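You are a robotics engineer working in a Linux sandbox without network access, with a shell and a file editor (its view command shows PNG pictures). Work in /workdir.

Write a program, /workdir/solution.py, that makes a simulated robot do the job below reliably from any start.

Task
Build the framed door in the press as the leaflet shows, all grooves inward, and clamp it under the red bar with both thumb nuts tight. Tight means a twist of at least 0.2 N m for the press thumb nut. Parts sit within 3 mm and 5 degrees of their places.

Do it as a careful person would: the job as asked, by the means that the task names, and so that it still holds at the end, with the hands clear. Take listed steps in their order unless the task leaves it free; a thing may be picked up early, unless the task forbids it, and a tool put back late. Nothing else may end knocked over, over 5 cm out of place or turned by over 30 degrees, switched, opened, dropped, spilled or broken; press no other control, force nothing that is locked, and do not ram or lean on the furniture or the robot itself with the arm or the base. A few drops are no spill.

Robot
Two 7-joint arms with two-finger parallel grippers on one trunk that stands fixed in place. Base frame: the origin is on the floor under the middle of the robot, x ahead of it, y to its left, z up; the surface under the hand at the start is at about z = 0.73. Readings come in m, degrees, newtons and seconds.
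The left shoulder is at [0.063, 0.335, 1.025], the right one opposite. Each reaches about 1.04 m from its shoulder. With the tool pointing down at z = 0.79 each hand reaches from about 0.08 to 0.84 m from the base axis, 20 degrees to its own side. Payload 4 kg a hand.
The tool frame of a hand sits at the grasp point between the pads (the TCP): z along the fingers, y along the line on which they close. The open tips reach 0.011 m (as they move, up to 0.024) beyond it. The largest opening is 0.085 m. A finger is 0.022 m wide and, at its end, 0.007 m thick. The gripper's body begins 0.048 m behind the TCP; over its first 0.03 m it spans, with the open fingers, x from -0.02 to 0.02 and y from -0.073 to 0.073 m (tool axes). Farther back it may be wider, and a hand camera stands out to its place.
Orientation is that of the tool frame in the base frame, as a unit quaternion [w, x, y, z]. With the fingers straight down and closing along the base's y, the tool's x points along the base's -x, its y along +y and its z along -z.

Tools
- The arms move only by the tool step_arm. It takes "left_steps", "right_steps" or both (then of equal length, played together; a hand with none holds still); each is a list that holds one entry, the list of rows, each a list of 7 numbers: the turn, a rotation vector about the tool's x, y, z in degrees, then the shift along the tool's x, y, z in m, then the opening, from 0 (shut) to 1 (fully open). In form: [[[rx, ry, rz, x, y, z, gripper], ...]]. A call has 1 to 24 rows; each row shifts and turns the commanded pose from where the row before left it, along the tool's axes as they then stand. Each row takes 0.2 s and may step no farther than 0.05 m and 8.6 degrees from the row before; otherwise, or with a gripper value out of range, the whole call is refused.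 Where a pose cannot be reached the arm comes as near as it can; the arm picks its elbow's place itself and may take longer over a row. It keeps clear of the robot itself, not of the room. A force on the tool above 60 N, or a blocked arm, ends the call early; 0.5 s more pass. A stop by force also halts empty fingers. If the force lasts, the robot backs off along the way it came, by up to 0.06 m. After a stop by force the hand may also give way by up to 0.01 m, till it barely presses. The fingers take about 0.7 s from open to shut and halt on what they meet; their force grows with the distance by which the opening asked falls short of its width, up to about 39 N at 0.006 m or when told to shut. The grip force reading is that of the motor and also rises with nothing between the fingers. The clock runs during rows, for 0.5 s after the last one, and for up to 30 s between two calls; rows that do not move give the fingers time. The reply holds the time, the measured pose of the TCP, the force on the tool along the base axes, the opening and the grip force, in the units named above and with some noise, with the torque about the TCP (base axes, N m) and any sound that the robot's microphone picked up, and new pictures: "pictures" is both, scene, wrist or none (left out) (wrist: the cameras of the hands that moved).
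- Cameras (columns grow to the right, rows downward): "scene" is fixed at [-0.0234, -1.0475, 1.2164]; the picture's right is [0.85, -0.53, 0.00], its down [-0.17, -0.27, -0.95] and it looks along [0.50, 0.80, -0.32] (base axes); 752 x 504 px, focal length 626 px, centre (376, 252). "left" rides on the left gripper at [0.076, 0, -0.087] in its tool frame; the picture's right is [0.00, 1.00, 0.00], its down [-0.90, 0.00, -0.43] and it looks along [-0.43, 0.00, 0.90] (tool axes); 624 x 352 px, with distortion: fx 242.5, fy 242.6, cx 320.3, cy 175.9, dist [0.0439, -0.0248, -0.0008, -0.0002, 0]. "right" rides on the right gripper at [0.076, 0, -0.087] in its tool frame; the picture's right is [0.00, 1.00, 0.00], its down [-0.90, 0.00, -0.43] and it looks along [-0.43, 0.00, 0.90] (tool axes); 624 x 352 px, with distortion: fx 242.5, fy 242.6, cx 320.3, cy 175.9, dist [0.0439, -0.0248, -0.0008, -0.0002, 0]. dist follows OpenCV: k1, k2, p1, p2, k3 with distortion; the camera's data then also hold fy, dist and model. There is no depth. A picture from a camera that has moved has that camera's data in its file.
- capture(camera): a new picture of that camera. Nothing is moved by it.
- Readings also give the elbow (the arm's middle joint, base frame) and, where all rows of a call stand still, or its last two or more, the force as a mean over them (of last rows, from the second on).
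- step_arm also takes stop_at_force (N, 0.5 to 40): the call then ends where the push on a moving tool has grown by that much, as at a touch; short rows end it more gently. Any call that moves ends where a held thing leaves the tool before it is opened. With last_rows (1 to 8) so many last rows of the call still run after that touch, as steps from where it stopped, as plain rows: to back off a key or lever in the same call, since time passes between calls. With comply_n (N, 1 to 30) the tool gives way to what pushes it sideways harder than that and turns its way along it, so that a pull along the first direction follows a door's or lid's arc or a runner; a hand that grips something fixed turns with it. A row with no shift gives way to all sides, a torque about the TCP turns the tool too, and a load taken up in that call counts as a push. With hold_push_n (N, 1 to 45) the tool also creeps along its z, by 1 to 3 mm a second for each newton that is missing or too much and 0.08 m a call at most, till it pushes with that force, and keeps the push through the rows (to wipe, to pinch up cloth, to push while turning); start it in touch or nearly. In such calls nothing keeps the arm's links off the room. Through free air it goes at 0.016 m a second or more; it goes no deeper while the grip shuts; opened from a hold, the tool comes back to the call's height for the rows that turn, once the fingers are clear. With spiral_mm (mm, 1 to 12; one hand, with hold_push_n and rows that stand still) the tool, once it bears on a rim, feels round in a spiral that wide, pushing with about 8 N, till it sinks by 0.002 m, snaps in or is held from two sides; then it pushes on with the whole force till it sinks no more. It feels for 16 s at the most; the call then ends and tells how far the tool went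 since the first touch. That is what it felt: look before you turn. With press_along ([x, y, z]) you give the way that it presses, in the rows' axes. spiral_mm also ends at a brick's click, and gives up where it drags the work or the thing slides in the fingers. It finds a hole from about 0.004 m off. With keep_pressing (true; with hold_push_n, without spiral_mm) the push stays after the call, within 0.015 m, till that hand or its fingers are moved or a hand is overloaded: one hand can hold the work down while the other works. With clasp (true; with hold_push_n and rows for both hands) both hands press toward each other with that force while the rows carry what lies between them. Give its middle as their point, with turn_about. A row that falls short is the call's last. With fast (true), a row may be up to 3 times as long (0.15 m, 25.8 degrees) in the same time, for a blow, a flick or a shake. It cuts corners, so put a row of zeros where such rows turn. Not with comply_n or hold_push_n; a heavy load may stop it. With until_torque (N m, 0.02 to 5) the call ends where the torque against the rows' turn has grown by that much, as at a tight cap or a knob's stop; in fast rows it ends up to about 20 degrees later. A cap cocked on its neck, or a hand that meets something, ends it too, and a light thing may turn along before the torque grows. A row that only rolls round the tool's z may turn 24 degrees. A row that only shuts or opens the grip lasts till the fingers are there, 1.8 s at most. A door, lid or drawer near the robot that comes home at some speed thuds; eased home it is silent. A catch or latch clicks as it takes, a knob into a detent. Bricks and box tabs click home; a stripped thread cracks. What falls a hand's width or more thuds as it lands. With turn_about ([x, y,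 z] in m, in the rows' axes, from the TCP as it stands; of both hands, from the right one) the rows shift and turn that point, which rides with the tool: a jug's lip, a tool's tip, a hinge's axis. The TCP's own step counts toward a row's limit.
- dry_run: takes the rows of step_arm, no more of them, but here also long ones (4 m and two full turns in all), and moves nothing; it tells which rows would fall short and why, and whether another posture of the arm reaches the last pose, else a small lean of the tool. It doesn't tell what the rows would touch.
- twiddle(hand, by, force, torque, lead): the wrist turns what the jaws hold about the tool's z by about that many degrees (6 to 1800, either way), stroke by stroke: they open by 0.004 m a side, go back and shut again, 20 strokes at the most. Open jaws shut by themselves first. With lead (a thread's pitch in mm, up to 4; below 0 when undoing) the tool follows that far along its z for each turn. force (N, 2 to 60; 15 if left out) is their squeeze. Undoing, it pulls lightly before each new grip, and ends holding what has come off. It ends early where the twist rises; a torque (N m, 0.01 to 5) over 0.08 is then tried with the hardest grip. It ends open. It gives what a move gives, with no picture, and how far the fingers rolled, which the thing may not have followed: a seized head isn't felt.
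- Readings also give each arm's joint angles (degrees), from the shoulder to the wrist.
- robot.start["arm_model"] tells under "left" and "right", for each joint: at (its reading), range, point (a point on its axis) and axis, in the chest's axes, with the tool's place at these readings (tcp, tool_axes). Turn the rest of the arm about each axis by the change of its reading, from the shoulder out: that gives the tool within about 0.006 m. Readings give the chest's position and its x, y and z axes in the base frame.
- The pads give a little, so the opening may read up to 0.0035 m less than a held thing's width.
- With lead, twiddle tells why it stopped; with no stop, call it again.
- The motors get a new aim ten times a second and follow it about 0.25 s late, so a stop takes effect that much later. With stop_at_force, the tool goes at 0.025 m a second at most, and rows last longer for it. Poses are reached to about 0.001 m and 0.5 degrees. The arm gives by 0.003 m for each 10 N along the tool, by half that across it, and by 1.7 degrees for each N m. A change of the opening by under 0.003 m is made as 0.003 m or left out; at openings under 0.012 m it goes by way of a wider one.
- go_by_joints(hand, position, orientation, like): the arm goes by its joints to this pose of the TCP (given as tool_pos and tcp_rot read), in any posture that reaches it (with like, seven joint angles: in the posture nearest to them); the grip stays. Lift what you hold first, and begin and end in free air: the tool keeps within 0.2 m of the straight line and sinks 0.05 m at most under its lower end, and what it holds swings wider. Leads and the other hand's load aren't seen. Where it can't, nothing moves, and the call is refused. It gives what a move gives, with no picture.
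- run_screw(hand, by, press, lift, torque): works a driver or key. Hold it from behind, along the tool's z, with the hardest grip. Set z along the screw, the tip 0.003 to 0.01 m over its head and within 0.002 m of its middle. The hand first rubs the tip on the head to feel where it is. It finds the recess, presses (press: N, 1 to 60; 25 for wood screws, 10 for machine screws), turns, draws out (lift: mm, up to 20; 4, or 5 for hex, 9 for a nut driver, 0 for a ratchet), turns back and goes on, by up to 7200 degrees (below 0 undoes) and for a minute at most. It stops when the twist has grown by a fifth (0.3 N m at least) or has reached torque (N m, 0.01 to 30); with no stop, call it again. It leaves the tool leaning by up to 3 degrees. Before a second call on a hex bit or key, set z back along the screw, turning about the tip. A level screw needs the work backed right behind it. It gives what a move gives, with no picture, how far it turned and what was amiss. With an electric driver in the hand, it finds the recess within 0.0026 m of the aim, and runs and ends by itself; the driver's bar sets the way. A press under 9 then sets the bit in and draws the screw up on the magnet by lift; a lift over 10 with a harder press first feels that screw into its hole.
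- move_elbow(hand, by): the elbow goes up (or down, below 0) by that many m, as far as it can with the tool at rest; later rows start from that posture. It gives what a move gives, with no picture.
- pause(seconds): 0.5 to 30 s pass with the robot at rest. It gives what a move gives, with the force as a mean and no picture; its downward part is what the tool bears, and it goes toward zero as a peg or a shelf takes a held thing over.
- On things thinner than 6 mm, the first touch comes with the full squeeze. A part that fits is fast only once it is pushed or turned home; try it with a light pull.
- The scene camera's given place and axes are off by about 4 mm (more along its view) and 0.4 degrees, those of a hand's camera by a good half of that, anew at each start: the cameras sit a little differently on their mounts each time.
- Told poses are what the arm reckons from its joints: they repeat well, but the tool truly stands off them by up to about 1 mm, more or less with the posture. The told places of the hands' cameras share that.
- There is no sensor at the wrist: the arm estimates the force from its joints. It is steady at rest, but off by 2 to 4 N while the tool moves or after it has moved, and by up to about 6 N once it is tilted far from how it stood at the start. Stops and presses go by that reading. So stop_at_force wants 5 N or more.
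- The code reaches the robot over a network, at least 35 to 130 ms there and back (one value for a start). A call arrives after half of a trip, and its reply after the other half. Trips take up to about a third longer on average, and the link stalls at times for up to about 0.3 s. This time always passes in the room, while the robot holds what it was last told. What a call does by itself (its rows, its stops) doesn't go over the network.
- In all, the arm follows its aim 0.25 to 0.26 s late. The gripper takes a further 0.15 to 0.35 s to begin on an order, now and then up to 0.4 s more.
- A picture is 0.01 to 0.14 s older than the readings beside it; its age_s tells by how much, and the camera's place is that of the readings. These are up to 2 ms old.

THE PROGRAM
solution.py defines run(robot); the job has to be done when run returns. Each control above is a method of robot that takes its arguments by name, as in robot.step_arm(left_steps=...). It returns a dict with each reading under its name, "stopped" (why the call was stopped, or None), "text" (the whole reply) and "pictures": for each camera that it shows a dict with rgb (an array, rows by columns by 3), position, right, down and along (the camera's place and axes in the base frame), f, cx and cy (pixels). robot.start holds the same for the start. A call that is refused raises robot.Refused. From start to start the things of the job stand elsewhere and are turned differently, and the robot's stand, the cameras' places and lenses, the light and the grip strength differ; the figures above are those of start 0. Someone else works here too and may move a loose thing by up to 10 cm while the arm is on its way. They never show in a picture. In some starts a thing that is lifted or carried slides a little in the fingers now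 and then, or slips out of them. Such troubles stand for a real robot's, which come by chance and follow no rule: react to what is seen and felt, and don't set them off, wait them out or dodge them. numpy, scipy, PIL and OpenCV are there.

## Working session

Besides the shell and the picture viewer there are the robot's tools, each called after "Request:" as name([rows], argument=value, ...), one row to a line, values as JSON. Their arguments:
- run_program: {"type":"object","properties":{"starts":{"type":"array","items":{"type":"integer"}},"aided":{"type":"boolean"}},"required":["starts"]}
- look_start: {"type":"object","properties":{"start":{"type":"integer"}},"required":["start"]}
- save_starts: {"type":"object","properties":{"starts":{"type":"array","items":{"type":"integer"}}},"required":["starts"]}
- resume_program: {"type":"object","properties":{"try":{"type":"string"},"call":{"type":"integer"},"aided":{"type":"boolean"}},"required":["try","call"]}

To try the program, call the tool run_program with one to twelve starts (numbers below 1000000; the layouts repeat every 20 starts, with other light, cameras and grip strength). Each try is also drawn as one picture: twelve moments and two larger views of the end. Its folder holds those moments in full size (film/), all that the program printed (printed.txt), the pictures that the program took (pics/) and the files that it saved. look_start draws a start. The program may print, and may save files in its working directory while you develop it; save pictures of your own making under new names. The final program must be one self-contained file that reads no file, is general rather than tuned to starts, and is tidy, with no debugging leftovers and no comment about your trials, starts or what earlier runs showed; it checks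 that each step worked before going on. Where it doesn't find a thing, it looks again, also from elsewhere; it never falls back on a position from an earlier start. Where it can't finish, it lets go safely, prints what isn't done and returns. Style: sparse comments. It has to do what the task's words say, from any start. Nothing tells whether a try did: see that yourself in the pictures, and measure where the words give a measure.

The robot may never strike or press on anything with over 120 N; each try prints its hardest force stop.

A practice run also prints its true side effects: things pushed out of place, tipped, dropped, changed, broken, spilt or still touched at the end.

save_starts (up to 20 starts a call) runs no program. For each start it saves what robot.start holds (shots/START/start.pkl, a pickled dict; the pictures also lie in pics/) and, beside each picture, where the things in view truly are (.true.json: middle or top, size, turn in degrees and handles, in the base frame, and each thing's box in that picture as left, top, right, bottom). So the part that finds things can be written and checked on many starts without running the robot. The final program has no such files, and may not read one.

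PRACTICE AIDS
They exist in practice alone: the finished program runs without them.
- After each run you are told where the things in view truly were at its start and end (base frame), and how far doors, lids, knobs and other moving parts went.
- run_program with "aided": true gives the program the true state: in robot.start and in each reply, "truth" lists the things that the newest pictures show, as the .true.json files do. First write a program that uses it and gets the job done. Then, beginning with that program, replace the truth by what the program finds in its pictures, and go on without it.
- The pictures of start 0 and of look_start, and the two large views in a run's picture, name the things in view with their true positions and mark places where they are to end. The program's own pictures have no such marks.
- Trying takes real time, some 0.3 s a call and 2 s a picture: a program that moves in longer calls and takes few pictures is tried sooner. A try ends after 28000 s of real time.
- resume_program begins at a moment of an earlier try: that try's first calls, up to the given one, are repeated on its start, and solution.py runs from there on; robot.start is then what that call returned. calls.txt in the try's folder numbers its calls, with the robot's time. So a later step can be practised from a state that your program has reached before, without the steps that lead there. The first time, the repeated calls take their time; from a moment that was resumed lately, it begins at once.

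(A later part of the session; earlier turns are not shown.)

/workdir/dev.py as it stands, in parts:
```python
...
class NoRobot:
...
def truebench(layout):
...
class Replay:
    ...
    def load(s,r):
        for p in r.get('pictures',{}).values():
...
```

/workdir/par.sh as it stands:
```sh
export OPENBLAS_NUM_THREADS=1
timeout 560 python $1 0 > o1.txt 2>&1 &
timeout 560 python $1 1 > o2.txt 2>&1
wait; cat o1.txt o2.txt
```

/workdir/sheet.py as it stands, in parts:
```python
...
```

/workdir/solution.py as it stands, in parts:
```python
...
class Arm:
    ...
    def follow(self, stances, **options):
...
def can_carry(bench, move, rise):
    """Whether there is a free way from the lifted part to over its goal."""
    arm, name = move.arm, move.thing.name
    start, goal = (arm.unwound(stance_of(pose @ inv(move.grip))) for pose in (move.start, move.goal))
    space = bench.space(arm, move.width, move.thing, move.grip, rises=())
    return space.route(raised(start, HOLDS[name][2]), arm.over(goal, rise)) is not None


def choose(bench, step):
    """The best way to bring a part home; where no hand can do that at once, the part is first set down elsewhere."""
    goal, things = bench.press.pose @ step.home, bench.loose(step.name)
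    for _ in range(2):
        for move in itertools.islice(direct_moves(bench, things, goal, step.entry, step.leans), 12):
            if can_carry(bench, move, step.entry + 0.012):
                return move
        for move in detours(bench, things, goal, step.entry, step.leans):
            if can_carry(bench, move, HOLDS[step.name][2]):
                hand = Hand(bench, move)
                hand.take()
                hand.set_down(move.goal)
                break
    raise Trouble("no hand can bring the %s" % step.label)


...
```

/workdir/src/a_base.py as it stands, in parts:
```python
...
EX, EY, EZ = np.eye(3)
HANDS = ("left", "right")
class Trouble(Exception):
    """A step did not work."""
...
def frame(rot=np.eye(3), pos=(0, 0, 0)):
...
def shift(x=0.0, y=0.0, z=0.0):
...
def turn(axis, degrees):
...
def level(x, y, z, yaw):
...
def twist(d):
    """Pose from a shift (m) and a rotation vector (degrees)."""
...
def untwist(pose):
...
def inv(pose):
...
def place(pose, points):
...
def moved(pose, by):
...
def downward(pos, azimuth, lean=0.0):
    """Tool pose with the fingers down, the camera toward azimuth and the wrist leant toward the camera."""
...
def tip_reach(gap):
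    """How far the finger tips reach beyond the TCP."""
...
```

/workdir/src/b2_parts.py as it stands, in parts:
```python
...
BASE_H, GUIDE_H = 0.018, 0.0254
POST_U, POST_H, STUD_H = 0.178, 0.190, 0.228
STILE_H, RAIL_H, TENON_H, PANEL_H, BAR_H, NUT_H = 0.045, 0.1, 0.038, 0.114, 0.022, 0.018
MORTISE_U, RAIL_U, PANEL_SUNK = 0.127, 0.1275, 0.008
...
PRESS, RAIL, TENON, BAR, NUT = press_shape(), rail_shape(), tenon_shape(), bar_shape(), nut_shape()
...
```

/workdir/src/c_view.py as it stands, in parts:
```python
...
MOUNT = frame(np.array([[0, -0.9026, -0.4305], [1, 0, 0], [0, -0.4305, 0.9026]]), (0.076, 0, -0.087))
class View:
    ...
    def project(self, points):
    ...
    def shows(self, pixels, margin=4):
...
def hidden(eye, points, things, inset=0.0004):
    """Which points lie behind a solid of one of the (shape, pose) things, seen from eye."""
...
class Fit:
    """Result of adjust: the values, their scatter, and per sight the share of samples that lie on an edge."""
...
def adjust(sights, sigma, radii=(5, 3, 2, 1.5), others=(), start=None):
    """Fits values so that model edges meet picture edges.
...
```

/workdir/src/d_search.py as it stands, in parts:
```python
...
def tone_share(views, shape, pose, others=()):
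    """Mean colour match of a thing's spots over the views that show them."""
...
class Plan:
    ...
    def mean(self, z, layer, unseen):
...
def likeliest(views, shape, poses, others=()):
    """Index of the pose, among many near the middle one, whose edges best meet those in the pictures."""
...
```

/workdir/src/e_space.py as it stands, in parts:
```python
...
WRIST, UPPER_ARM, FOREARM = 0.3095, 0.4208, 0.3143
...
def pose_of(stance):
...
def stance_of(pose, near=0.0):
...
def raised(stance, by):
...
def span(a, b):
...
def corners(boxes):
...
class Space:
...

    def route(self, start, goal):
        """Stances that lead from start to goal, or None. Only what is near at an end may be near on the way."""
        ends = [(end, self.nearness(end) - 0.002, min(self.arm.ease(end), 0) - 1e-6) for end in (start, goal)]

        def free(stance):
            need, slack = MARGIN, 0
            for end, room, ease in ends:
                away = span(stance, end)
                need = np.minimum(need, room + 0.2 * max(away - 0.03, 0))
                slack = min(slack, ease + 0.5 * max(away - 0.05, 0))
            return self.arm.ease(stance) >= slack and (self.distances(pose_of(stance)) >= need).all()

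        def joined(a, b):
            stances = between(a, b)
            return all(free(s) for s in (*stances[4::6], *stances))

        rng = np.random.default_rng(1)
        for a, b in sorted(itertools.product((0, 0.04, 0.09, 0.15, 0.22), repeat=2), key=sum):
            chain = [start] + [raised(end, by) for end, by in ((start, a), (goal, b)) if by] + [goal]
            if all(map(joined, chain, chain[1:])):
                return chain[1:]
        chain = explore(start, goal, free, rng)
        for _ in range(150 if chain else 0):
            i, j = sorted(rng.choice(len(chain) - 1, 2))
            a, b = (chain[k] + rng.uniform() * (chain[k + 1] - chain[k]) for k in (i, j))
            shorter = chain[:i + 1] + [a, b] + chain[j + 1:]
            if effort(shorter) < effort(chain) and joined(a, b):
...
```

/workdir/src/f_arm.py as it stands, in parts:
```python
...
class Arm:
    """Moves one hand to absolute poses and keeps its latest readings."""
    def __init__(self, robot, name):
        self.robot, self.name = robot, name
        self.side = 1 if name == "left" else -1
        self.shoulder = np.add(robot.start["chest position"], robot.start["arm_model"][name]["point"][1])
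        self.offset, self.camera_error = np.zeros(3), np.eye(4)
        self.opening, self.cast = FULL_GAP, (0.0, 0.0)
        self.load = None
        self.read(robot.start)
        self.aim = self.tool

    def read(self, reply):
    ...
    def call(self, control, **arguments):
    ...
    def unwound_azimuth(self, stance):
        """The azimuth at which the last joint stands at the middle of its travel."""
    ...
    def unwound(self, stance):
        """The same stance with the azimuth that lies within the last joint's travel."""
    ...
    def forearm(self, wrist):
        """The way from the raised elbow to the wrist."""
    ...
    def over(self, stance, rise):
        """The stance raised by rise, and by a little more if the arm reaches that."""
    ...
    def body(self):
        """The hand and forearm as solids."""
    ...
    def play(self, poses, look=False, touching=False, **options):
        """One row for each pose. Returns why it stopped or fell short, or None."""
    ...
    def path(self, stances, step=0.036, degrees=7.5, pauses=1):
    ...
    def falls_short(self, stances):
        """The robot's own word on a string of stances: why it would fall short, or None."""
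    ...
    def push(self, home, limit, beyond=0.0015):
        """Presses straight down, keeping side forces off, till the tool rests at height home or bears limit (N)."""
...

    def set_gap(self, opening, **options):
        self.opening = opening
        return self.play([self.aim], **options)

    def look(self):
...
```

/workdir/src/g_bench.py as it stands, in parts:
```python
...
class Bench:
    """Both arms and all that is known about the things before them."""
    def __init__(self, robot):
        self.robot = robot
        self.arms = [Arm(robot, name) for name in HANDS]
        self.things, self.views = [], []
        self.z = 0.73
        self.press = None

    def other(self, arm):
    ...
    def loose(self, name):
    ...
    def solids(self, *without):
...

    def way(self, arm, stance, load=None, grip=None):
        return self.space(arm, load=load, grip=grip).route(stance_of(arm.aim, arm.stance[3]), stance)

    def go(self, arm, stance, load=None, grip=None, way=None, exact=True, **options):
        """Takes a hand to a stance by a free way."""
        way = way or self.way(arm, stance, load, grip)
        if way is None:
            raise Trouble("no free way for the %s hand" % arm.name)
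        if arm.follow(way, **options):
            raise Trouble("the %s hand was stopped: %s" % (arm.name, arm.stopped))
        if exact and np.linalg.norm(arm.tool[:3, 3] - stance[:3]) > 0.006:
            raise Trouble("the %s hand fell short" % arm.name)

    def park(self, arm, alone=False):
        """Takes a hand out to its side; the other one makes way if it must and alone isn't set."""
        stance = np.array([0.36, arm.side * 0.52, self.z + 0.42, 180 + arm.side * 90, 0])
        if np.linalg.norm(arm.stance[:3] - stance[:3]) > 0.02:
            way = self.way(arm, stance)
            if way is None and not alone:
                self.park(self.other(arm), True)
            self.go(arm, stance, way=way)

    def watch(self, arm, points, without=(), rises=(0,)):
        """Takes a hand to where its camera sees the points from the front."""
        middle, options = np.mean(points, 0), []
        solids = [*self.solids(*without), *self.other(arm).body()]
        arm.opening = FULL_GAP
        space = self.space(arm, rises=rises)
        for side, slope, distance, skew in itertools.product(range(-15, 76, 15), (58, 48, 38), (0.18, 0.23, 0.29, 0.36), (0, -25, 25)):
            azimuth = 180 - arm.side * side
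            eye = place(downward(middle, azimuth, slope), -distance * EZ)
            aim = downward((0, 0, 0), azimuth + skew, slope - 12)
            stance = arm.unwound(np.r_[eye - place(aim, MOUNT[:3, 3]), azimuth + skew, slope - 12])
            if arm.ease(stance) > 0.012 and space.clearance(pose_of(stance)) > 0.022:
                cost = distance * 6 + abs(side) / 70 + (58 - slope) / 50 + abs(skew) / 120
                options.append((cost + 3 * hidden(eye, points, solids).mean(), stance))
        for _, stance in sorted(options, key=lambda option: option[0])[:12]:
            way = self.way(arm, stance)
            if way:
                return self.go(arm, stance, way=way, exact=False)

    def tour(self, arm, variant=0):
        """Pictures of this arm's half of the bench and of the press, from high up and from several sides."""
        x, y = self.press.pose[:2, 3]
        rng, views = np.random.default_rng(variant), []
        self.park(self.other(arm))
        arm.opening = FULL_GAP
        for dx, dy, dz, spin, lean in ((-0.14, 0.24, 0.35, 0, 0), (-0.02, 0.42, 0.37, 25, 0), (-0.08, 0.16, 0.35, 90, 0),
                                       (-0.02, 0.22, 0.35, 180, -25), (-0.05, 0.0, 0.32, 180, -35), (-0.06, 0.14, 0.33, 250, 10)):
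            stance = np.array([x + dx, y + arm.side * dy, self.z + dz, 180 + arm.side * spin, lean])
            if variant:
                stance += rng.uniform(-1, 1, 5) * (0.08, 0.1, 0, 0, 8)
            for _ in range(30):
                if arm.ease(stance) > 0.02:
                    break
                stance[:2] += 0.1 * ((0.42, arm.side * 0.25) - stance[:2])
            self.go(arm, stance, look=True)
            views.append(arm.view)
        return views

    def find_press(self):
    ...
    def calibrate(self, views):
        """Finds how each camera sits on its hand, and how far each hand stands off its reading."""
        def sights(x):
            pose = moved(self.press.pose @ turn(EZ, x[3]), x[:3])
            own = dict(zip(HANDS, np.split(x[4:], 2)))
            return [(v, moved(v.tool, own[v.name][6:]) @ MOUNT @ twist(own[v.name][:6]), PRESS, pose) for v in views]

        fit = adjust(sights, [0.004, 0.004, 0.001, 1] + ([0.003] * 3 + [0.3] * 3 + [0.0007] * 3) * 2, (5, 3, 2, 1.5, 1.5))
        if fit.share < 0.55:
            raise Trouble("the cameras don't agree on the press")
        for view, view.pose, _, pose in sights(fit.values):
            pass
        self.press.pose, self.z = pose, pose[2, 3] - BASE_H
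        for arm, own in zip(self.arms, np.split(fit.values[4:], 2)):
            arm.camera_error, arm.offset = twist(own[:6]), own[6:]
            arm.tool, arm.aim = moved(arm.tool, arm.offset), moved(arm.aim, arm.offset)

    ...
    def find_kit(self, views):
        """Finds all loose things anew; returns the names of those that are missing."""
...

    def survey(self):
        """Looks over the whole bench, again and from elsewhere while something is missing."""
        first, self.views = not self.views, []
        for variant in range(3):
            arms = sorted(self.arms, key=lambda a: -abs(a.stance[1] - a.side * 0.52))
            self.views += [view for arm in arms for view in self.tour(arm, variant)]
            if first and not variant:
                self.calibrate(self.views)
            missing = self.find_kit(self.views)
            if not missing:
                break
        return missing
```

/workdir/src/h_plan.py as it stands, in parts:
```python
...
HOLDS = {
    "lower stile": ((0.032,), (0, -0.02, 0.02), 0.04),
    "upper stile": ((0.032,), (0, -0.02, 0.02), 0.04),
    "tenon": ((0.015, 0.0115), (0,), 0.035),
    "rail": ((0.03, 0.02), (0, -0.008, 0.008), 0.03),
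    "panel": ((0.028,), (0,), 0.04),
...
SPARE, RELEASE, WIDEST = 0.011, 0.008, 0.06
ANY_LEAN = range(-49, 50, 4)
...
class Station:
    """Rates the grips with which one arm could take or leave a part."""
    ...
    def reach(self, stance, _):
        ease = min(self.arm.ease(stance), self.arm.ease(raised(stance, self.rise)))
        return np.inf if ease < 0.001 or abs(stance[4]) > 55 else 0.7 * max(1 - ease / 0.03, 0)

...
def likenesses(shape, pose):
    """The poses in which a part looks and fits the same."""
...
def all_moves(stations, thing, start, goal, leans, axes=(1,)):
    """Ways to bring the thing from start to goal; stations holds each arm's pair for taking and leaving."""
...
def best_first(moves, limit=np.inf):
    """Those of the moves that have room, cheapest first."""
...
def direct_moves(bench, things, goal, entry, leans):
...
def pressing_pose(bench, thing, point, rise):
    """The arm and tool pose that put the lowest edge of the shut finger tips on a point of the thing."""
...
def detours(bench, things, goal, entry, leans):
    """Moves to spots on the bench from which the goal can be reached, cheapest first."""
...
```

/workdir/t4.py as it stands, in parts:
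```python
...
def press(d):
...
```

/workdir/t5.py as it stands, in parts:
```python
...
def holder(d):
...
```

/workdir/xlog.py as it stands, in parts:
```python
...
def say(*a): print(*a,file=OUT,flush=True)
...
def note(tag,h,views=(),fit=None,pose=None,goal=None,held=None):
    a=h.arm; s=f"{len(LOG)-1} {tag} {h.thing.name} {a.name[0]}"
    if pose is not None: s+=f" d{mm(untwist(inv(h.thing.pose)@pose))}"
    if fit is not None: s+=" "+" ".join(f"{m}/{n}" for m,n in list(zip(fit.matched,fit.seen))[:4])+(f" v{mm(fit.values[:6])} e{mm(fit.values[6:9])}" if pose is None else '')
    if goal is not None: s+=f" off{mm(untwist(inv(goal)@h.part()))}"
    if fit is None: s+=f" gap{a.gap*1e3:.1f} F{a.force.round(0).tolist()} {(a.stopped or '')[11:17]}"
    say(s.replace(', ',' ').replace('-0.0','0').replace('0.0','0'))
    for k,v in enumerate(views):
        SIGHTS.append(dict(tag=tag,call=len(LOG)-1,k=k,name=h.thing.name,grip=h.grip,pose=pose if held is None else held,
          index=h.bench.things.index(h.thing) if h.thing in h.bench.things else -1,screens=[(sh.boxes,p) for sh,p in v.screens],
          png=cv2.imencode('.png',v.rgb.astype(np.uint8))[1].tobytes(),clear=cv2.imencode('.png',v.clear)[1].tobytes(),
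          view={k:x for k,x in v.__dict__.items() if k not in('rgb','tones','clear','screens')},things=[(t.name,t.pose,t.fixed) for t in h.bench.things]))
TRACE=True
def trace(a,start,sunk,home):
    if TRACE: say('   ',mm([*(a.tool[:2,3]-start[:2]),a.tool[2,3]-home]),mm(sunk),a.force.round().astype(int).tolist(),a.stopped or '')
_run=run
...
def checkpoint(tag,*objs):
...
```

```bash
cd /workdir && cp -r src src_bak1 && python - <<'E'
import re
def sub(path,old,new,count=1):
    s=open(path).read(); assert old in s,(path,old[:60]); open(path,'w').write(s.replace(old,new,count))

# ---- e_space: cruise height
sub('src/e_space.py','''    def route(self, start, goal):
        """Stances that lead from start to goal, or None. Only what is near at an end may be near on the way."""''',
'''    def route(self, start, goal, cruise=0.0):
        """Stances from start to goal, if possible at height cruise, or None. Only what is near at an end may be near."""''')
sub('src/e_space.py','''        rng = np.random.default_rng(1)
        for a, b in sorted(itertools.product((0, 0.04, 0.09, 0.15, 0.22), repeat=2), key=sum):
''','''        def climb(rises):
            return sum(by + 3 * max(cruise - end[2] - by, 0) for end, by in zip((start, goal), rises))

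        rng, cruise = np.random.default_rng(1), cruise * (np.linalg.norm((goal - start)[:2]) > 0.05)
        for a, b in sorted(itertools.product((0, 0.04, 0.09, 0.15, 0.22), repeat=2), key=climb):
''')

# ---- f_arm
sub('src/f_arm.py','''        self.load = None
        self.read(robot.start)''','''        self.load, self.shunned = None, []
        self.read(robot.start)''')
sub('src/f_arm.py','''    def set_gap(self''','''    def unwind(self, stance):
        """Goes by the joints to a stance high over the bench, in the usual posture."""
        pose = pose_of(stance)
        x, y, z, w = Rotation.from_matrix(pose[:3, :3]).as_quat()
        self.call("go_by_joints", hand=self.name, position=(pose[:3, 3] - self.offset).tolist(), orientation=[w, x, y, z],
                  like=[28 * self.side, 6, -5 * self.side, 82, 0, 93, 123])
        self.aim = self.tool

    def set_gap(self''')

# ---- g_bench
sub('src/g_bench.py','''    def way(self, arm, stance, load=None, grip=None):
        return self.space(arm, load=load, grip=grip).route(stance_of(arm.aim, arm.stance[3]), stance)

    def go(self, arm, stance, load=None, grip=None, way=None, exact=True, **options):
        """Takes a hand to a stance by a free way."""
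        way = way or self.way(arm, stance, load, grip)
        if way is None:
            raise Trouble("no free way for the %s hand" % arm.name)
        if arm.follow(way, **options):
            raise Trouble("the %s hand was stopped: %s" % (arm.name, arm.stopped))
        if exact and np.linalg.norm(arm.tool[:3, 3] - stance[:3]) > 0.006:
            raise Trouble("the %s hand fell short" % arm.name)

    def park(self, arm, alone=False):
        """Takes a hand out to its side; the other one makes way if it must and alone isn't set."""
        stance = np.array([0.36, arm.side * 0.52, self.z + 0.42, 180 + arm.side * 90, 0])
        if np.linalg.norm(arm.stance[:3] - stance[:3]) > 0.02:
            way = self.way(arm, stance)
            if way is None and not alone:
                self.park(self.other(arm), True)
            self.go(arm, stance, way=way)
''','''    def way(self, arm, stance):
        """A way that is free and that the arm can follow, or None."""
        hand, start = arm.load, stance_of(arm.aim, arm.stance[3])
        space = self.space(arm, hand.width, hand.thing, hand.grip) if hand else self.space(arm)
        for cruise in (0 if hand else self.z + 0.17, self.z + 0.35):
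            way = space.route(start, stance, cruise)
            short = way and arm.falls_short(way)
            say('   way', arm.name, stance.round(2), short) if short or not way else 0
            if not short:
                return way
        return None

    def go(self, arm, stance, way=None, **options):
        """Takes a hand to a stance by a free way; the other hand makes room if it must."""
        way = way or self.way(arm, stance)
        if way is None and not self.other(arm).load and self.park(self.other(arm), True):
            way = self.way(arm, stance)
        if way is None:
            arm.shunned.append(stance)
            raise Trouble("no free way for the %s hand" % arm.name)
        if arm.play(arm.path(way), **options):
            raise Trouble("the %s hand was stopped: %s" % (arm.name, arm.stopped))

    def park(self, arm, alone=False):
        """Takes a hand out to its side, if alone then without moving the other one. Returns whether it moved."""
        stance = np.array([0.36, arm.side * 0.52, self.z + 0.42, 180 + arm.side * 90, 0])
        if np.linalg.norm(arm.stance[:3] - stance[:3]) < 0.02:
            return False
        way = self.way(arm, stance)
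        if way is None and not alone and self.park(self.other(arm), True):
            way = self.way(arm, stance)
        if way:
            self.go(arm, stance, way)
        elif not alone:
            if arm.stance[2] < stance[2] - 0.05:
                self.go(arm, np.r_[0.8 * arm.stance[:2] + 0.2 * stance[:2], stance[2], arm.stance[3], 0])
            arm.unwind(stance)
        return bool(way) or not alone
''')
sub('src/g_bench.py','''                return self.go(arm, stance, way=way, exact=False)''','''                return self.go(arm, stance, way)''')
sub('src/g_bench.py','''            self.go(arm, stance, look=True)
            views.append(arm.view)
        return views
''','''            way = self.way(arm, stance)
            if way:
                self.go(arm, stance, way, look=True)
                views.append(arm.view)
        return views
''')
sub('src/g_bench.py','''    def survey(self):
        """Looks over the whole bench, again and from elsewhere while something is missing."""
        first, self.views = not self.views, []
        for variant in range(3):
            arms = sorted(self.arms, key=lambda a: -abs(a.stance[1] - a.side * 0.52))
            self.views += [view for arm in arms for view in self.tour(arm, variant)]
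            if first and not variant:
                self.calibrate(self.views)
            missing = self.find_kit(self.views)
            if not missing:
                break
        return missing
''','''    def survey(self):
        """Looks over the whole bench, again and from elsewhere while something is missing."""
        views = []
        for variant in range(3):
            arms = sorted(self.arms, key=lambda a: -abs(a.stance[1] - a.side * 0.52))
            fresh = [view for arm in arms for view in self.tour(arm, variant)]
            if not self.calibrated:
                self.calibrate(fresh)
            views = views + fresh if variant > 1 else fresh
            missing = self.find_kit(views)
            surveyed(self, views, missing)
            if not missing:
                break

    def shifted(self, view):
        """A loose thing that the view doesn't show where it was last seen, or None."""
        for thing in self.things:
            spots, others = place(thing.pose, thing.shape.spots), [*self.solids(thing), *view.screens]
            shown = view.shows(view.project(spots)) & ~hidden(view.pose[:3, 3], spots, others)
            near = np.linalg.norm(thing.pose[:3, 3] - view.pose[:3, 3]) < 0.16 + 2 * np.linalg.norm(thing.shape.hi)
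            if not thing.fixed and near and shown.mean() > 0.5 and tone_share([view], thing.shape, thing.pose, others) < 0.3:
                return thing
        return None
''')
sub('src/g_bench.py','''        self.things, self.views = [], []
        self.z = 0.73
        self.press = None
''','''        self.things, self.press = [], None
        self.z, self.calibrated = 0.73, False
''')
sub('src/g_bench.py','''        self.press.pose, self.z = pose, pose[2, 3] - BASE_H
''','''        self.press.pose, self.z, self.calibrated = pose, pose[2, 3] - BASE_H, True
''')
# ---- h_plan: shunned stances
sub('src/h_plan.py','''        return np.inf if ease < 0.001 or abs(stance[4]) > 55 else 0.7 * max(1 - ease / 0.03, 0)''',
'''        failures = sum(span(stance, other) < 0.1 for other in self.arm.shunned)
        return np.inf if ease < 0.001 or abs(stance[4]) > 55 else 0.7 * max(1 - ease / 0.03, 0) + 1.5 * failures''')
E
sed -n '/^def likeliest/,$p' src/d_search.py | head -3; python - <<'E'
import pickle
log=pickle.load(open('/workdir/runs/017_start24/log.pkl','rb'))
for i in (0,5,10,60): print(log[i][2]['left_joint angles'],log[i][2]['right_joint angles'],log[i][2]['left_tool_pos'],log[i][2]['right_tool_pos'])
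print(log[0][2]['arm_model']['left']['range'])
for n,k,r in log:
    if abs(r['left_tool_pos'][1]-.52)<.005: print(r['left_joint angles']); break
E
```

```text
def likeliest(views, shape, poses, others=()):
    """Index of the pose, among many near the middle one, whose edges best meet those in the pictures."""
    poses, score = np.array(poses, np.float32), 0
[-20.3, 13.8, -32.4, 83.1, 7.4, 85.3, 168.1] [43.7, 15.1, 2.6, 67.4, -0.7, 97.4, 138.8] [0.4535, 0.2985, 1.0995] [0.3733, -0.0473, 1.1621]
[-40.4, 5.8, -8.7, 81.5, 0.6, 92.7, 122.0] [24.0, 17.1, 27.2, 86.7, -9.9, 53.1, 4.5] [0.3598, 0.5204, 1.1492] [0.6165, -0.2972, 1.0798]
[-11.9, 37.9, -26.9, 45.9, 16.4, 99.0, 147.8] [-11.9, 5.3, 23.5, 82.3, -2.2, 92.8, 125.1] [0.6162, 0.3432, 1.0995] [0.3603, -0.5199, 1.1492]
[-0.3, 47.1, -32.1, 84.9, 37.2, 63.8, 44.7] [-34.6, 5.4, -2.2, 81.8, 0.1, 92.6, 122.7] [0.5627, 0.2265, 0.8373] [0.3596, -0.5197, 1.1496]
[[-175.0, 175.0], [-126.0, 126.0], [-175.0, 175.0], [2.0, 145.0], [-175.0, 175.0], [-117.0, 117.0], [-175.0, 175.0]]
[-40.5, 5.9, -8.6, 81.4, 0.5, 92.7, 122.0]
```

```bash
cd /workdir && sed -i 's/like=\[28 \* self.side, 6, -5 \* self.side, 82, 0, 93, 123\]/like=[-30, 6, 0, 82, 0, 93, 123]/' src/f_arm.py && cat > src/j_hands.py <<'E'


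# ---------------------------------------------------------------- measuring with both cameras

CAMERA_LEEWAY = [0.0006] * 3 + [0.1] * 3


def lattice(pose, tail, across, along, pitches):
    """Shifts along x and z (from, to) and turns about y, and the poses that they give between pose and tail."""
    xs, zs = (np.arange(a, b + 1e-6, 0.0014) for a, b in (across, along))
    offsets = np.array([(x, 0, z, 0, p, 0) for x in xs for z in zs for p in pitches])
    twists = np.tile(np.eye(4), (len(offsets), 1, 1))
    twists[:, :3, :3], twists[:, :3, 3] = Rotation.from_rotvec(offsets[:, 3:], degrees=True).as_matrix(), offsets[:, :3]
    return offsets, pose @ twists @ tail


class Sighting:
    """A fresh picture from each hand, in which a part is measured against the press and the work in it."""

    def __init__(self, bench, arm, thing):
        self.bench, self.thing, self.arms = bench, thing, (arm, bench.other(arm))
        self.views = [a.view or a.look() for a in self.arms]
        for a, view in zip(self.arms, self.views):
            view.screens, a.view = bench.other(a).body(), None

    def fit(self, head, tail, start, leeway):
        marks = [t for t in self.bench.things if t.fixed and t.name != "stand"]

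        def sights(x):
            tools = [view.tool @ twist(d) for view, d in zip(self.views, (x[6:12], x[12:]))]
            cameras = [tool @ MOUNT @ arm.camera_error for tool, arm in zip(tools, self.arms)]
            things = [(self.thing.shape, head(tools[0]) @ twist(start + x[:6]) @ tail)] + [(t.shape, t.pose) for t in marks]
            return [(view, camera, *thing) for thing in things for view, camera in zip(self.views, cameras)]

        fit = adjust(sights, [*leeway, *CAMERA_LEEWAY, *CAMERA_LEEWAY], (6, 4, 3, 2), self.bench.solids(self.thing, *marks))
        for view, view.pose, _, fit.pose in sights(fit.values)[:2]:
            pass
        fit.share, fit.error = fit.matched[:2].sum() / max(fit.seen[:2].sum(), 30), twist(fit.values[6:12])
        return fit

    def locate(self, head, tail, leeway, across, along):
        """Fits the part at head(tool) @ offset @ tail; if it isn't about there, a wide range of offsets is searched."""
        fit = self.fit(head, tail, np.zeros(6), leeway)
        if fit.share < 0.8:
            pitches = np.linspace(-12, 12, 2 * int(np.linalg.norm(self.thing.shape.hi) * 140) + 5)
            offsets, poses = lattice(head(self.views[0].tool @ fit.error), tail, across, along, pitches)
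            start = offsets[likeliest(self.views, self.thing.shape, poses, self.bench.solids(self.thing))]
            other = self.fit(head, tail, start, leeway)
            say('   wide', mm(start), round(fit.share, 2), round(other.share, 2))
            if other.share > fit.share + 0.05:
                return other
        return fit


# ---------------------------------------------------------------- taking and carrying

class Changed(Trouble):
    """Something is not where it was last seen."""


def squared(grip):
    """The grip once the pads have centred the part and turned its faces parallel to theirs."""
    across = grip[:3, np.argmax(np.abs(grip[1, :3]))]
    twisting = np.degrees(np.cross(across, EY * np.sign(across[1])))
    return frame(twist([0, 0, 0, *twisting])[:3, :3] @ grip[:3, :3], grip[:3, 3] * (1, 0, 1))


def apart(shape, a, b):
    """The farthest that a corner of the shape moves from pose a to pose b."""
    points = corners([np.array([shape.lo, shape.hi])])
    return np.linalg.norm(place(a, points) - place(b, points), axis=1).max()


def end_heights(shape, pose, goal):
    """How high each end of a part's foot stands over its place."""
    ends = [(u, 0, shape.lo[2]) for u in (shape.lo[0], shape.hi[0])]
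    return (place(pose, ends) - place(goal, ends))[:, 2]


def foot_marks(shape, pose):
    """Points just in front of where the part's two ends go in."""
    foot = [(u, 0, shape.lo[2] + z) for u in (shape.lo[0], shape.hi[0]) for z in (0.012, 0, -0.01)]
    return place(pose, foot) - EX * (shape.hi[1] + 0.006)


class Hand:
    """One arm at work on one part, with the other hand's camera looking on."""

    def __init__(self, bench, move):
        self.bench, self.arm, self.thing, self.grip = bench, move.arm, move.thing, move.grip
        self.shape, self.width, self.goal = self.thing.shape, move.width, move.goal
        self.helper = bench.other(self.arm)
        self.origin = self.thing.pose = move.start
        self.error = np.eye(4)

    def stance_for(self, pose):
        return self.arm.unwound(stance_of(pose @ inv(self.grip)))

    def tool_for(self, pose, rise=0.0):
        """What the arm must read for the part to be at pose, raised by rise."""
        return moved(pose, rise * EZ) @ inv(self.grip) @ inv(self.error)

    def part(self):
        return self.arm.tool @ self.error @ self.grip

    def heights(self):
        return end_heights(self.shape, self.part(), self.goal)

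    def line(self, tool, step, **options):
        """Straight to a tool pose. Returns whether a touch ended the move."""
        stopped = self.arm.line(tool, step, **options)
        if "other arm" in (stopped or "") and self.bench.park(self.helper, True):
            stopped = self.arm.line(tool, step, **options)
        if stopped and "as much as was asked" not in stopped and not reached(self.arm.tool, tool):
            self.arm.shunned.append(self.arm.stance)
            raise Trouble("the %s hand was stopped: %s" % (self.arm.name, stopped))
        return "as much as was asked" in (stopped or "")

    def take(self, wary=True):
        arm, bench, thing = self.arm, self.bench, self.thing
        depth, rise = HOLDS[thing.name][0][0], HOLDS[thing.name][2]
        bench.park(self.helper)
        arm.opening = self.width + SPARE
        bench.go(arm, raised(self.stance_for(thing.pose), rise + 0.015), look=True)
        pose, fit = refine([arm.view], self.shape, thing.pose, bench.solids(thing), (0.002, 0.002, 0.0003, 0.01, 0.01, 2), (6, 4, 3, 2))
        note("hover", self, [arm.view], fit, pose=pose)
        shifted = thing if fit.share < (0.5 if wary else 0.25) else wary and bench.shifted(arm.view)
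        if shifted:
            raise Changed("the %s has moved" % shifted.name)
        self.origin = thing.pose = pose
        self.line(self.tool_for(pose, depth + 0.006), 0.02)
        if self.line(self.tool_for(pose), 0.006, stop_at_force=10):
            arm.shunned.append(arm.stance)
            raise Changed("the fingers met something at the %s" % thing.name)
        self.grip = squared(inv(arm.tool) @ pose)
        arm.set_gap(0.0)
        note("shut", self)
        if abs(arm.gap - self.width + 0.001) > 0.003:
            arm.set_gap(self.width + SPARE)
            raise Changed("the fingers missed the %s" % thing.name)
        arm.load = self
        self.line(self.tool_for(pose, rise), 0.008)

    def measure(self):
        """Finds how the part sits in the fingers and how far the hand is off its reading. Returns the correction."""
        pads, before = shift(z=0.012), self.part()
        sighting = Sighting(self.bench, self.arm, self.thing)
        fit = sighting.locate(lambda tool: tool @ pads, inv(pads) @ self.grip, [0.002, 0.0004, 0.002, 0.15, 2.0, 0.15],
                              (-0.0098, 0.0098), (-0.0098, 0.0154))
        if fit.share > 0.4:
            self.error, self.grip = fit.error, inv(sighting.views[0].tool @ fit.error) @ fit.pose
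        note("measure", self, sighting.views, fit, held=self.part())
        return apart(self.shape, before, self.part())

    def bring(self, entry):
        """Carries the part to just over the point where it enters."""
        self.bench.go(self.arm, self.arm.over(self.stance_for(self.goal), entry + 0.012))
        self.line(self.tool_for(self.goal, entry + 0.008), 0.006)
        self.thing.pose = self.part()
        self.bench.watch(self.helper, foot_marks(self.shape, self.part()), [self.thing],
                         np.linspace(-entry - 0.008, max(0.05 - entry, 0), 4))

    def align(self, entry):
        for _ in range(3):
            if self.measure() < 0.005:
                break
            self.line(self.tool_for(self.goal, entry + 0.008), 0.004)
        self.line(self.tool_for(self.goal, entry + 0.003), 0.004)

    def lower(self, pose, rise, force=10, step=0.003):
        touched = self.line(self.tool_for(pose, rise), step, stop_at_force=force, touching=True)
        note("lower", self, goal=pose)
        return touched

    def rolled(self, across, rise, roll):
        """The part's pose with its foot shifted from its place, and leaning."""
        foot = self.goal @ shift(z=self.shape.lo[2])
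        return foot @ shift(0, across, rise) @ turn(EX, roll) @ inv(foot) @ self.goal

    def sweep_in(self, entry, side):
        """Sets the leaning panel's lower edge on the rails and draws it across till it drops into their grooves."""
        for across, rise, roll in ((0.0012, 0.003, 7), (0.0012, -0.0025, 7), (-0.003, -0.003, 7), (0, -0.007, 0)):
            self.line(self.tool_for(self.rolled(side * across, entry + rise, side * roll)), 0.002, touching=True)
            note("sweep", self, goal=self.goal)
        self.measure()

    def rock(self):
        """Works a part that has caught on an edge from side to side, pressing lightly."""
        high = self.heights().mean()
        for across, roll in ((0.002, 0), (-0.002, 0), (0.001, 1.5), (-0.001, -1.5), (0.003, 0), (-0.003, 0), (0, 0)):
            self.line(self.tool_for(self.rolled(across, high - 0.005, roll)), 0.0015, touching=True)
            note("rock", self, goal=self.goal)
            if self.heights().mean() < high - 0.003:
                break
        self.lower(self.goal, -0.003)

    def insert(self, step):
        """Lowers the part into its place, anew from above as long as an end of it fails to enter."""
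        for attempt, (along, across) in enumerate(((0, 0), (0, 0), (0, 0.0012), (0, -0.0012), (0.0012, 0), (-0.0012, 0))):
            self.align(step.entry)
            aim = self.goal @ shift(along, across)
            if step.name == "panel":
                self.sweep_in(step.entry, (-1) ** attempt)
            touched = self.heights().max() > step.entry + 0.006 or self.lower(aim, step.let_go, step=step.pace)
            if step.push and self.heights().mean() > 0.001:
                self.arm.push(self.tool_for(self.goal)[2, 3], step.push)
                note("seat", self, goal=self.goal)
            if touched or step.let_go > 0:
                self.measure()
            if self.heights().max() < step.entry - step.bite:
                for _ in range(2):
                    if step.ledge and 0.002 < self.heights().mean() < step.ledge + 0.003:
                        self.rock()
                return
            self.line(moved(self.arm.aim, (step.entry + 0.008 - self.heights().min()) * EZ), 0.004)
        self.arm.shunned.append(self.arm.stance)
        raise Trouble("the %s does not go in" % step.label)

    def release(self):
        arm = self.arm
        arm.load, self.thing.pose = None, self.part()
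        arm.set_gap(self.width + RELEASE, touching=True)
        arm.line(moved(arm.aim, (HOLDS[self.thing.name][0][0] + 0.025) * EZ), 0.008)

    def set_down(self, pose):
        """Leaves the part on the bench or in its holder."""
        self.bench.go(self.arm, self.arm.over(self.stance_for(pose), HOLDS[self.thing.name][2]))
        self.lower(pose, -0.003, 6)
        self.release()
        self.thing.pose = pose


def reached(tool, aim):
    return np.linalg.norm(untwist(inv(tool) @ aim) * (1, 1, 1, 0.003, 0.003, 0.003)) < 0.004
E
cat > src/i_steps.py <<'E'


# ---------------------------------------------------------------- the leaflet's steps

class Step:
    """A part and its home in the press's frame.

    It slides in by entry and counts as caught once it is in by bite. It is lowered to let_go, pushed with push (N)
    if it is a tight fit, and may hang on an edge at the height ledge.
    """

    def __init__(self, label, name, u, z, entry, yaw=0, bite=0.003, let_go=-0.003, push=0, ledge=0.0):
        self.label, self.name, self.home = label, name, level(u, 0, z, yaw)
        self.entry, self.bite, self.let_go, self.push, self.ledge = entry, bite, let_go, push, ledge
        self.leans = [0] if name == "nut" else ANY_LEAN
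        self.pace = 0.0015 if let_go > 0 else 0.003


DOOR_H, ENDS = 2 * STILE_H + RAIL_H, (("right", -1), ("left", 1))
STEPS = [
    Step("lower stile", "lower stile", 0, STILE_H / 2, GUIDE_H, bite=0.0015, let_go=0.017),
    *(Step(f"lower {end} tenon", "tenon", a * MORTISE_U, STILE_H, TENON_H / 2, push=24) for end, a in ENDS),
    *(Step(f"{end} rail", "rail", a * RAIL_U, STILE_H + RAIL_H / 2, TENON_H / 2, 90 + 90 * a, push=24) for end, a in ENDS),
    Step("panel", "panel", 0, STILE_H - PANEL_SUNK + PANEL_H / 2, RAIL_H + PANEL_SUNK, bite=0.09, ledge=PANEL_SUNK),
    *(Step(f"upper {end} tenon", "tenon", a * MORTISE_U, STILE_H + RAIL_H, TENON_H / 2, push=24) for end, a in ENDS),
    Step("upper stile", "upper stile", 0, DOOR_H - STILE_H / 2, TENON_H / 2, ledge=PANEL_H - PANEL_SUNK - RAIL_H),
    Step("red bar", "bar", 0, DOOR_H + BAR_H / 2, STUD_H - DOOR_H, bite=0.01),
    *(Step(f"{end} nut", "nut", a * POST_U, DOOR_H + BAR_H + NUT_H / 2, STUD_H - DOOR_H - BAR_H) for end, a in ENDS),
]
E
cat > src/k_job.py <<'E'


# ---------------------------------------------------------------- the job

PITCH, TORQUE, SEATED = 0.00125, 0.4, 0.0013


def can_carry(bench, move, rise):
    """Whether there is a free way from the lifted part to over its goal."""
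    arm, name = move.arm, move.thing.name
    start, goal = (arm.unwound(stance_of(pose @ inv(move.grip))) for pose in (move.start, move.goal))
    space = bench.space(arm, move.width, move.thing, move.grip, rises=())
    return space.route(raised(start, HOLDS[name][2]), arm.over(goal, rise)) is not None


def choose(bench, step, wary):
    """The best way to bring a part home; where no hand can do that at once, the part is first set down elsewhere."""
    goal, things = bench.press.pose @ step.home, bench.loose(step.name)
    if not things:
        raise Changed("no %s is to be seen" % step.name)
    for _ in range(2):
        for move in itertools.islice(direct_moves(bench, things, goal, step.entry, step.leans), 12):
            if can_carry(bench, move, step.entry + 0.012):
                return move
        for move in detours(bench, things, goal, step.entry, step.leans):
            if can_carry(bench, move, HOLDS[step.name][2]):
                say('== detour', step.label, move.arm.name, move.goal[:2, 3].round(2))
                hand = Hand(bench, move)
                hand.take(wary)
                hand.set_down(move.goal)
                break
    raise Trouble("no hand can bring the %s" % step.label)


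def inspect(bench, arm, step, thing, goal):
    """Looks at a part that was let go in the press, and returns how high its ends stand over their places."""
    helper = bench.other(arm)
    if np.linalg.norm(helper.tool[:3, 3] - goal[:3, 3]) > 0.4:
        bench.watch(helper, foot_marks(thing.shape, moved(goal, min(step.entry, 0.02) * EZ)), [thing])
    sighting = Sighting(bench, arm, thing)
    high = max(thing.pose[2, 3] - goal[2, 3], 0) * (step.let_go < 0)
    fit = sighting.locate(lambda tool: moved(goal, high * EZ), np.eye(4), [0.001, 0.001, 0.003, 1, 2, 1],
                          (-0.0028, 0.0028), (-high, min(step.entry, 0.04) - high))
    looked("checked", bench, arm, thing, sighting.views, fit, goal)
    off = untwist(inv(goal) @ fit.pose)
    if fit.share < 0.4 or np.hypot(*off[:2]) > 0.004 + 0.2 * abs(off[2]):
        raise Changed("the %s is not in its place" % step.label)
    thing.pose = fit.pose
    return end_heights(thing.shape, fit.pose, goal)


def press_down(bench, thing, goal, heights):
    """Presses on the thing with shut fingers, toward its higher end. Returns the arm."""
    shape = thing.shape
    tipped = np.clip((heights[1] - heights[0]) / 0.004, -1, 1) * (shape.hi[0] > 0.05)
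    high = heights.mean() + abs(tipped * (heights[1] - heights[0])) * 0.4
    point = place(goal, (tipped * min(0.8 * shape.hi[0], MORTISE_U), 0, shape.hi[2]))
    arm, tool = pressing_pose(bench, thing, point, high + 0.02)
    if np.linalg.norm(arm.tool[:3, 3] - point) > 0.15:
        bench.park(bench.other(arm))
    arm.opening = 0.0
    bench.go(arm, raised(arm.unwound(stance_of(tool)), high + 0.02))
    arm.line(moved(tool, (high + 0.003) * EZ), 0.005)
    arm.push(tool[2, 3], 54)
    left = max(arm.tool[2, 3] - tool[2, 3], 0)
    say('pressed', arm.name, mm([high, arm.tool[2, 3] - tool[2, 3]]))
    thing.pose = moved(goal, left * EZ)
    arm.line(moved(tool, (left + 0.03) * EZ), 0.008)
    return arm


def settle(bench, arm, step, thing, goal):
    """Presses a part that was let go till it is seen to be home."""
    heights = inspect(bench, arm, step, thing, goal)
    for _ in range(4):
        if heights.max() < SEATED:
            break
        arm = press_down(bench, thing, goal, heights)
        heights, before = inspect(bench, arm, step, thing, goal), heights
        if before.max() - 0.0006 < heights.max() < 0.0025:
            break
    if heights.max() > 0.0025:
        raise Trouble("the %s stays %.0f mm too high" % (step.label, heights.max() * 1000))


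def tighten(bench, arm, goal):
    """Turns the nut that stands between the fingers till it is tight, and draws the hand away."""
    bench.park(bench.other(arm))
    for _ in range(8):
        rolled, tight = arm.twiddle(1800, TORQUE, PITCH)
        say('twiddle', rolled, tight, arm.stopped, mm([arm.tool[2, 3] - goal[2, 3]]))
        arm.opening = 2 * NUT.hi[0] + SPARE
        arm.line(nut_grip(arm, goal, 0.04 if tight else 0.003), 0.008)
        if tight:
            return
    raise Trouble("the nut turns without getting tight")


def nut_grip(arm, goal, rise):
    """The tool pose, rolled as the hand now is, that takes the nut at goal."""
    height = NUT.hi[2] - HOLDS["nut"][0][0] + tip_reach(2 * NUT.hi[0]) + rise
    return downward(goal[:3, 3] + height * EZ, arm.stance[3])


def retighten(bench, thing):
    """Takes hold of a nut on its stud and tightens it. Returns the arm."""
    goal = thing.pose
    stations = [(Station(bench, arm, thing, 0.04, SPARE),) * 2 for arm in bench.arms]
    for move in best_first(all_moves(stations, thing, goal, goal, [0])):
        arm = move.arm
        bench.park(bench.other(arm))
        arm.opening = move.width + SPARE
        bench.go(arm, raised(arm.unwound(stance_of(move.start @ inv(move.grip))), 0.04))
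        if arm.line(nut_grip(arm, goal, 0.001), 0.006, stop_at_force=10):
            raise Trouble("the fingers met something at the nut")
        tighten(bench, arm, goal)
        return arm
    raise Trouble("no hand reaches the nut")


def fit_part(bench, step, wary):
    goal = bench.press.pose @ step.home
    inside = [t for t in bench.loose(step.name) if np.linalg.norm((t.pose - goal)[:2, 3]) < 0.005]
    if inside:
        thing = inside[0]
        goal = min(likenesses(thing.shape, goal), key=lambda pose: apart(thing.shape, pose, thing.pose))
        arm = retighten(bench, thing) if step.name == "nut" else bench.arms[int(goal[1, 3] < 0)]
        if step.name != "nut":
            bench.watch(arm, foot_marks(thing.shape, thing.pose), [thing])
    else:
        move = choose(bench, step, wary)
        hand, arm, thing, goal = Hand(bench, move), move.arm, move.thing, move.goal
        say('==', step.label, arm.name, hand.stance_for(goal)[3:].round())
        hand.take(wary)
        hand.bring(step.entry)
        hand.insert(step)
        if step.name == "nut":
            thing.pose, arm.load = hand.part(), None
            tighten(bench, arm, goal)
            thing.pose = goal
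        else:
            hand.release()
    if step.name != "nut":
        settle(bench, arm, step, thing, goal)
    elif inspect(bench, arm, step, thing, goal).mean() > 0.0025:
        raise Trouble("the %s is tight but not down on the bar" % step.label)
    thing.pose, thing.fixed = goal, True


def clear_hands(bench):
    """Puts back what a hand holds and takes both hands out to their sides."""
    for arm in bench.arms:
        hand = arm.load
        try:
            if hand:
                bench.park(hand.helper, True)
                hand.set_down(hand.origin)
        except Trouble as trouble:
            print(trouble)
            if arm.load:
                hand.lower(moved(hand.part(), -0.3 * EZ), 0, 6)
                hand.release()
    for arm in sorted(bench.arms, key=lambda a: a.tool[2, 3]):
        bench.park(arm)


def persist(bench, action, tries):
    """Runs action(wary); after a trouble the hands are cleared, the bench is looked over and it is run again."""
    wary = True
    for attempt in range(tries):
        try:
            if attempt:
                clear_hands(bench)
                bench.survey()
            return action(wary)
        except Trouble as trouble:
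            print(trouble)
            say('TROUBLE', len(LOG) - 1, trouble)
            wary = not isinstance(trouble, Changed)
    raise Trouble("it was tried %d times" % tries)


def run(robot):
    bench, left = Bench(robot), [step.label for step in STEPS] + ["last tightening"]
    try:
        bench.find_press()
        bench.survey()
        for step in STEPS:
            checkpoint(STEPS.index(step), bench)
            persist(bench, lambda wary: fit_part(bench, step, wary), 2)
            left.pop(0)
        first_nut = [t for t in bench.things if t.name == "nut"][0]
        first_nut = min((t for t in bench.things if t.name == "nut"), key=lambda t: t.pose[1, 3])
        persist(bench, lambda wary: retighten(bench, first_nut), 3)
        left.pop(0)
    except Trouble as trouble:
        print("Giving up: %s." % trouble)
    try:
        clear_hands(bench)
    except Trouble as trouble:
        print("The hands are not clear: %s." % trouble)
    print("Not done: %s." % ", ".join(left) if left else "The door is built and clamped.")
E
cat >> xlog.py <<'E'
class _H: pass
def looked(tag,bench,arm,thing,views,fit,goal):
    h=_H(); h.arm=arm; h.thing=thing; h.bench=bench; h.grip=np.eye(4)
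    fit.values[:6]=untwist(inv(goal)@fit.pose); note(tag,h,views,fit,held=fit.pose)
SURV=[0]
def surveyed(bench,views,missing):
    say(len(LOG)-1,'survey missing',missing); SURV[0]+=1
    if missing or SURV[0]>1:
        pickle.dump(([(cv2.imencode('.png',v.rgb.astype(np.uint8))[1].tobytes(),cv2.imencode('.png',v.clear)[1].tobytes(),{k:x for k,x in v.__dict__.items() if k not in('rgb','tones','clear','screens')}) for v in views],
           [(t.name,t.pose,t.fixed) for t in bench.things]),open(f'survey_{len(LOG)-1}.pkl','wb'))
E
python - <<'E'
s=open('/workdir/xlog.py').read()
s=s.replace('''(f" v{mm(fit.values[:6])} e{mm(fit.values[6:9])}" if pose is None else '')''','''(f" v{mm(fit.values[:6])}" if pose is None else '')''')
s=s.replace("list(zip(fit.matched,fit.seen))[:4]","list(zip(fit.matched,fit.seen))[:2]")
s=s.replace("TRACE=True","TRACE=True")
s=s.replace("say('   ',mm(","say('    ',mm(")
open('/workdir/xlog.py','w').write(s)
E
cat > fake.py <<'E'
exec(open('dev.py').read())
def note(*a,**k): pass
trace=looked=surveyed=checkpoint=say=note
LOG=[]
def mm(v): return v
class Fake:
    """perfect kinematics, no pictures"""
    class Refused(Exception): pass
    def __init__(s,layout):
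        s.start=dict(NoRobot(layout).start); s.start['pictures']={}; s.r=dict(s.start); s.T={}; s.n=0; s.rows=0; s.hook=None; s.az={}
        for h in HANDS:
            w,x,y,z=s.r[h+'_tcp_rot']; s.T[h]=frame(Rotation.from_quat([x,y,z,w]).as_matrix(),s.r[h+'_tool_pos'])
        s.arms={h:Arm(s,h) for h in HANDS}; s.az={h:s.arms[h].stance[3] for h in HANDS}
    def dry_run(s,**k): return {}
    def twiddle(s,**k): return dict(s.r,stopped='torque asked for')
    def step_arm(s,**k):
        s.n+=1
        for h in HANDS:
            for r in k.get(h+'_steps',[[]])[0]:
                assert np.linalg.norm(r[3:6])<=.05 and np.linalg.norm(r[:3])<=8.6,r
                s.T[h]=s.T[h]@twist([*r[3:6],*r[:3]]); s.r[h+'_finger_gap']=r[6]*.085; s.rows+=1; s.az[h]=stance_of(s.T[h],s.az[h])[3]
            T=s.T[h]; x,y,z,w=Rotation.from_matrix(T[:3,:3]).as_quat(); s.r[h+'_tcp_rot']=[w,x,y,z]; s.r[h+'_tool_pos']=T[:3,3].copy()
            a=s.arms[h]; wr=T[:3,3]-WRIST*T[:3,2]
            s.r[h+'_elbow']=wr-FOREARM*a.forearm(wr); s.r[h+'_joint angles']=[0]*6+[a.side*(a.unwound_azimuth(stance_of(T))-s.az[h])]
        if s.hook: s.hook(s)
        return dict(s.r,stopped=None)
def fakebench(L):
    t=truebench(L); b=Bench(Fake(L)); b.things=t.things; b.press=t.press; return b
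E
cat > t16.py <<'E'
exec(open('fake.py').read())
OK=Fit(np.zeros(18),np.zeros(18),[100],[100])
def refine(views,shape,pose,*a,**k): return pose,OK
Hand.measure=lambda s: 0
Bench.shifted=lambda s,v: None
def inspect(bench,arm,step,thing,goal):
    thing.pose=goal; FAR.append(np.linalg.norm(bench.other(arm).tool[:3,3]-goal[:3,3])); return np.zeros(2)
Arm.push=lambda *a,**k: None
W=[0]; FAR=[]; MV=[]
_hi=Hand.__init__
def hi(s,b,m): _hi(s,b,m); W[0]=m.width; MV.append(s)
Hand.__init__=hi
def hook(f):
    for h in HANDS:
        if f.r[h+'_finger_gap']==0: f.r[h+'_finger_gap']=W[0]
for L in (range(int(sys.argv[1]),20,2) if len(sys.argv)<3 else map(int,sys.argv[1:])):
    b=fakebench(L); b.robot.hook=hook; out=[]; t0=time.time()
    for a in b.arms: b.park(a)
    for st in STEPS:
        goal=b.press.pose@st.home; MV.clear()
        try:
            fit_part(b,st,True); h=MV[-1]
            out.append(f"{st.name[:1]}{'D'*(len(MV)-1)}:{h.arm.name[0].upper()}{h.arm.stance[4]:.0f}"+('/NOWATCH' if FAR[-1]>.4 and st.name!='nut' else ''))
            if st.name=='tenon':
                try: W[0]=0; pressing_pose(b,h.thing,place(goal,(0,0,.019)),.03)
                except Trouble: out.append('NOPRESS')
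        except Trouble as e:
            if len(sys.argv)>2: import traceback; traceback.print_exc()
            out.append(f'[{st.label}: {e}]'); t=b.loose(st.name)[0]; t.pose=goal; t.fixed=True
            b2=fakebench(L); b2.things=b.things; b2.press=b.press; b=b2; b.robot.hook=hook
    retighten(b,min((t for t in b.things if t.name == "nut"), key=lambda t: t.pose[1, 3])); clear_hands(b)
    print(L,b.press.pose[:2,3].round(2),round(time.time()-t0),b.robot.rows,*out,flush=True)
E
bash par.sh t16.py
```

```text
0 [ 0.48 -0.18] 21 1859 l:L3 t:R11 t:L11 r:R11 rD:L11 p:R3 t:R3 t:R3 u:L19 b:R3 n:R-0 n:L-0
2 [ 0.48 -0.03] 16 1838 l:L3 t:R11 t:L11 r:L11 r:L11 p:R3 t:L3 t:L3 u:L3 b:R3 n:R-0 nD:L0
4 [ 0.63 -0.08] 18 1739 l:R3 t:R11 t:L11 r:L35 r:L7 p:R3 t:R27/NOWATCH t:L3 u:R3 b:R3 n:R0 nD:L-0
6 [ 0.58 -0.08] 17 1821 l:L3 t:R11 t:L11 r:L23 r:L11 p:R3 t:R23 t:L3 u:R3 b:R3 n:R-0 nD:L-0
8 [ 0.53 -0.13] 11 1659 l:R3 t:L19 t:L11 r:R11 r:R3 p:R3 t:R3 t:L3 u:R3 b:R3 n:R0 n:L-0
10 [ 0.63 -0.08] 20 1718 l:R3 t:L31 t:L11 r:L35 r:L7 p:R7 t:L39 t:L3 u:R3 b:R3 n:R0 nD:L0
12 [ 0.48 -0.18] 11 1756 l:L3 t:R11 t:L11 r:R11 r:L11 p:R3 t:R3 t:L3 u:R19 b:R3 n:R-0 n:R0
14 [ 0.48 -0.13] 11 1683 l:L3 t:L11 t:L11 r:L15 r:L3 p:R3 t:R3 t:L3 u:L-1 b:R3 n:R-0 n:R0
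16 [ 0.48 -0.03] 10 1721 l:L3 t:L11 t:L11 r:L11 r:L11 p:R3 t:L3 t:L3 u:L3 b:R3 n:R0 n:L0
18 [ 0.63 -0.13] 28 1905 l:R3 t:R11 t:L11 r:L43 r:L3 p:R3 t:R23 t:L11 u:R3 b:R3 nD:R-0 nD:L-0
1 [ 0.53 -0.18] 10 1708 l:R3 t:R11 t:L19 r:R11 r:L11 p:R3 t:R3 t:L3 u:R3 b:R7 n:R-0 n:R-0
3 [ 0.48 -0.03] 10 1675 l:R-5 t:L11 t:L11 r:R11 r:L11 p:R3 t:L3 t:L3 u:L3 b:R3 n:R0 n:R-0
5 [ 0.48 -0.18] 14 1715 l:R19 t:R11 t:L11 r:R11 r:L-25 p:R3 t:R3 t:L3 u:L-5 b:R3 n:R-0 n:R0
7 [ 0.58 -0.13] 13 1675 l:R3 t:R11 t:L11 r:L31 r:L11 p:R3 t:R15 t:L3 u:R3 b:R3 n:R-0 n:R-0
9 [ 0.64 -0.13] 32 1961 l:R3 t:R11 t:R11 rD:R11 rD:R11 p:R3 t:R3 t:L11 u:R3 b:R3 n:R0 nD:L0
11 [ 0.63 -0.18] 11 1698 l:R3 t:R11 t:R23 r:R3 r:L11 p:R3 t:R3 t:L15 u:R3 b:R3 n:R0 n:R0
13 [ 0.59 -0.08] 19 1828 l:L3 t:R11 t:L11 r:R11 r:L11 p:R3 t:R15 t:L3 u:R3 b:R3 n:R-0 nD:L0
15 [ 0.48 -0.08] 10 1749 l:R11 t:L15 t:R23 r:R11 r:L11 p:R3 t:R3 t:L3 u:L3 b:R3 n:R-0 n:L-0
17 [ 0.48 -0.03] 10 1675 l:L3 t:L11 t:L11 r:L11 r:L11 p:R3 t:L3 t:L3 u:L3 b:R3 n:R-0 n:R0
19 [ 0.58 -0.13] 9 1566 l:R3 t:R11 t:L11 r:R15 r:R3 p:R3 t:R3 t:L3 u:R3 b:R3 n:R-0 n:R-0
```

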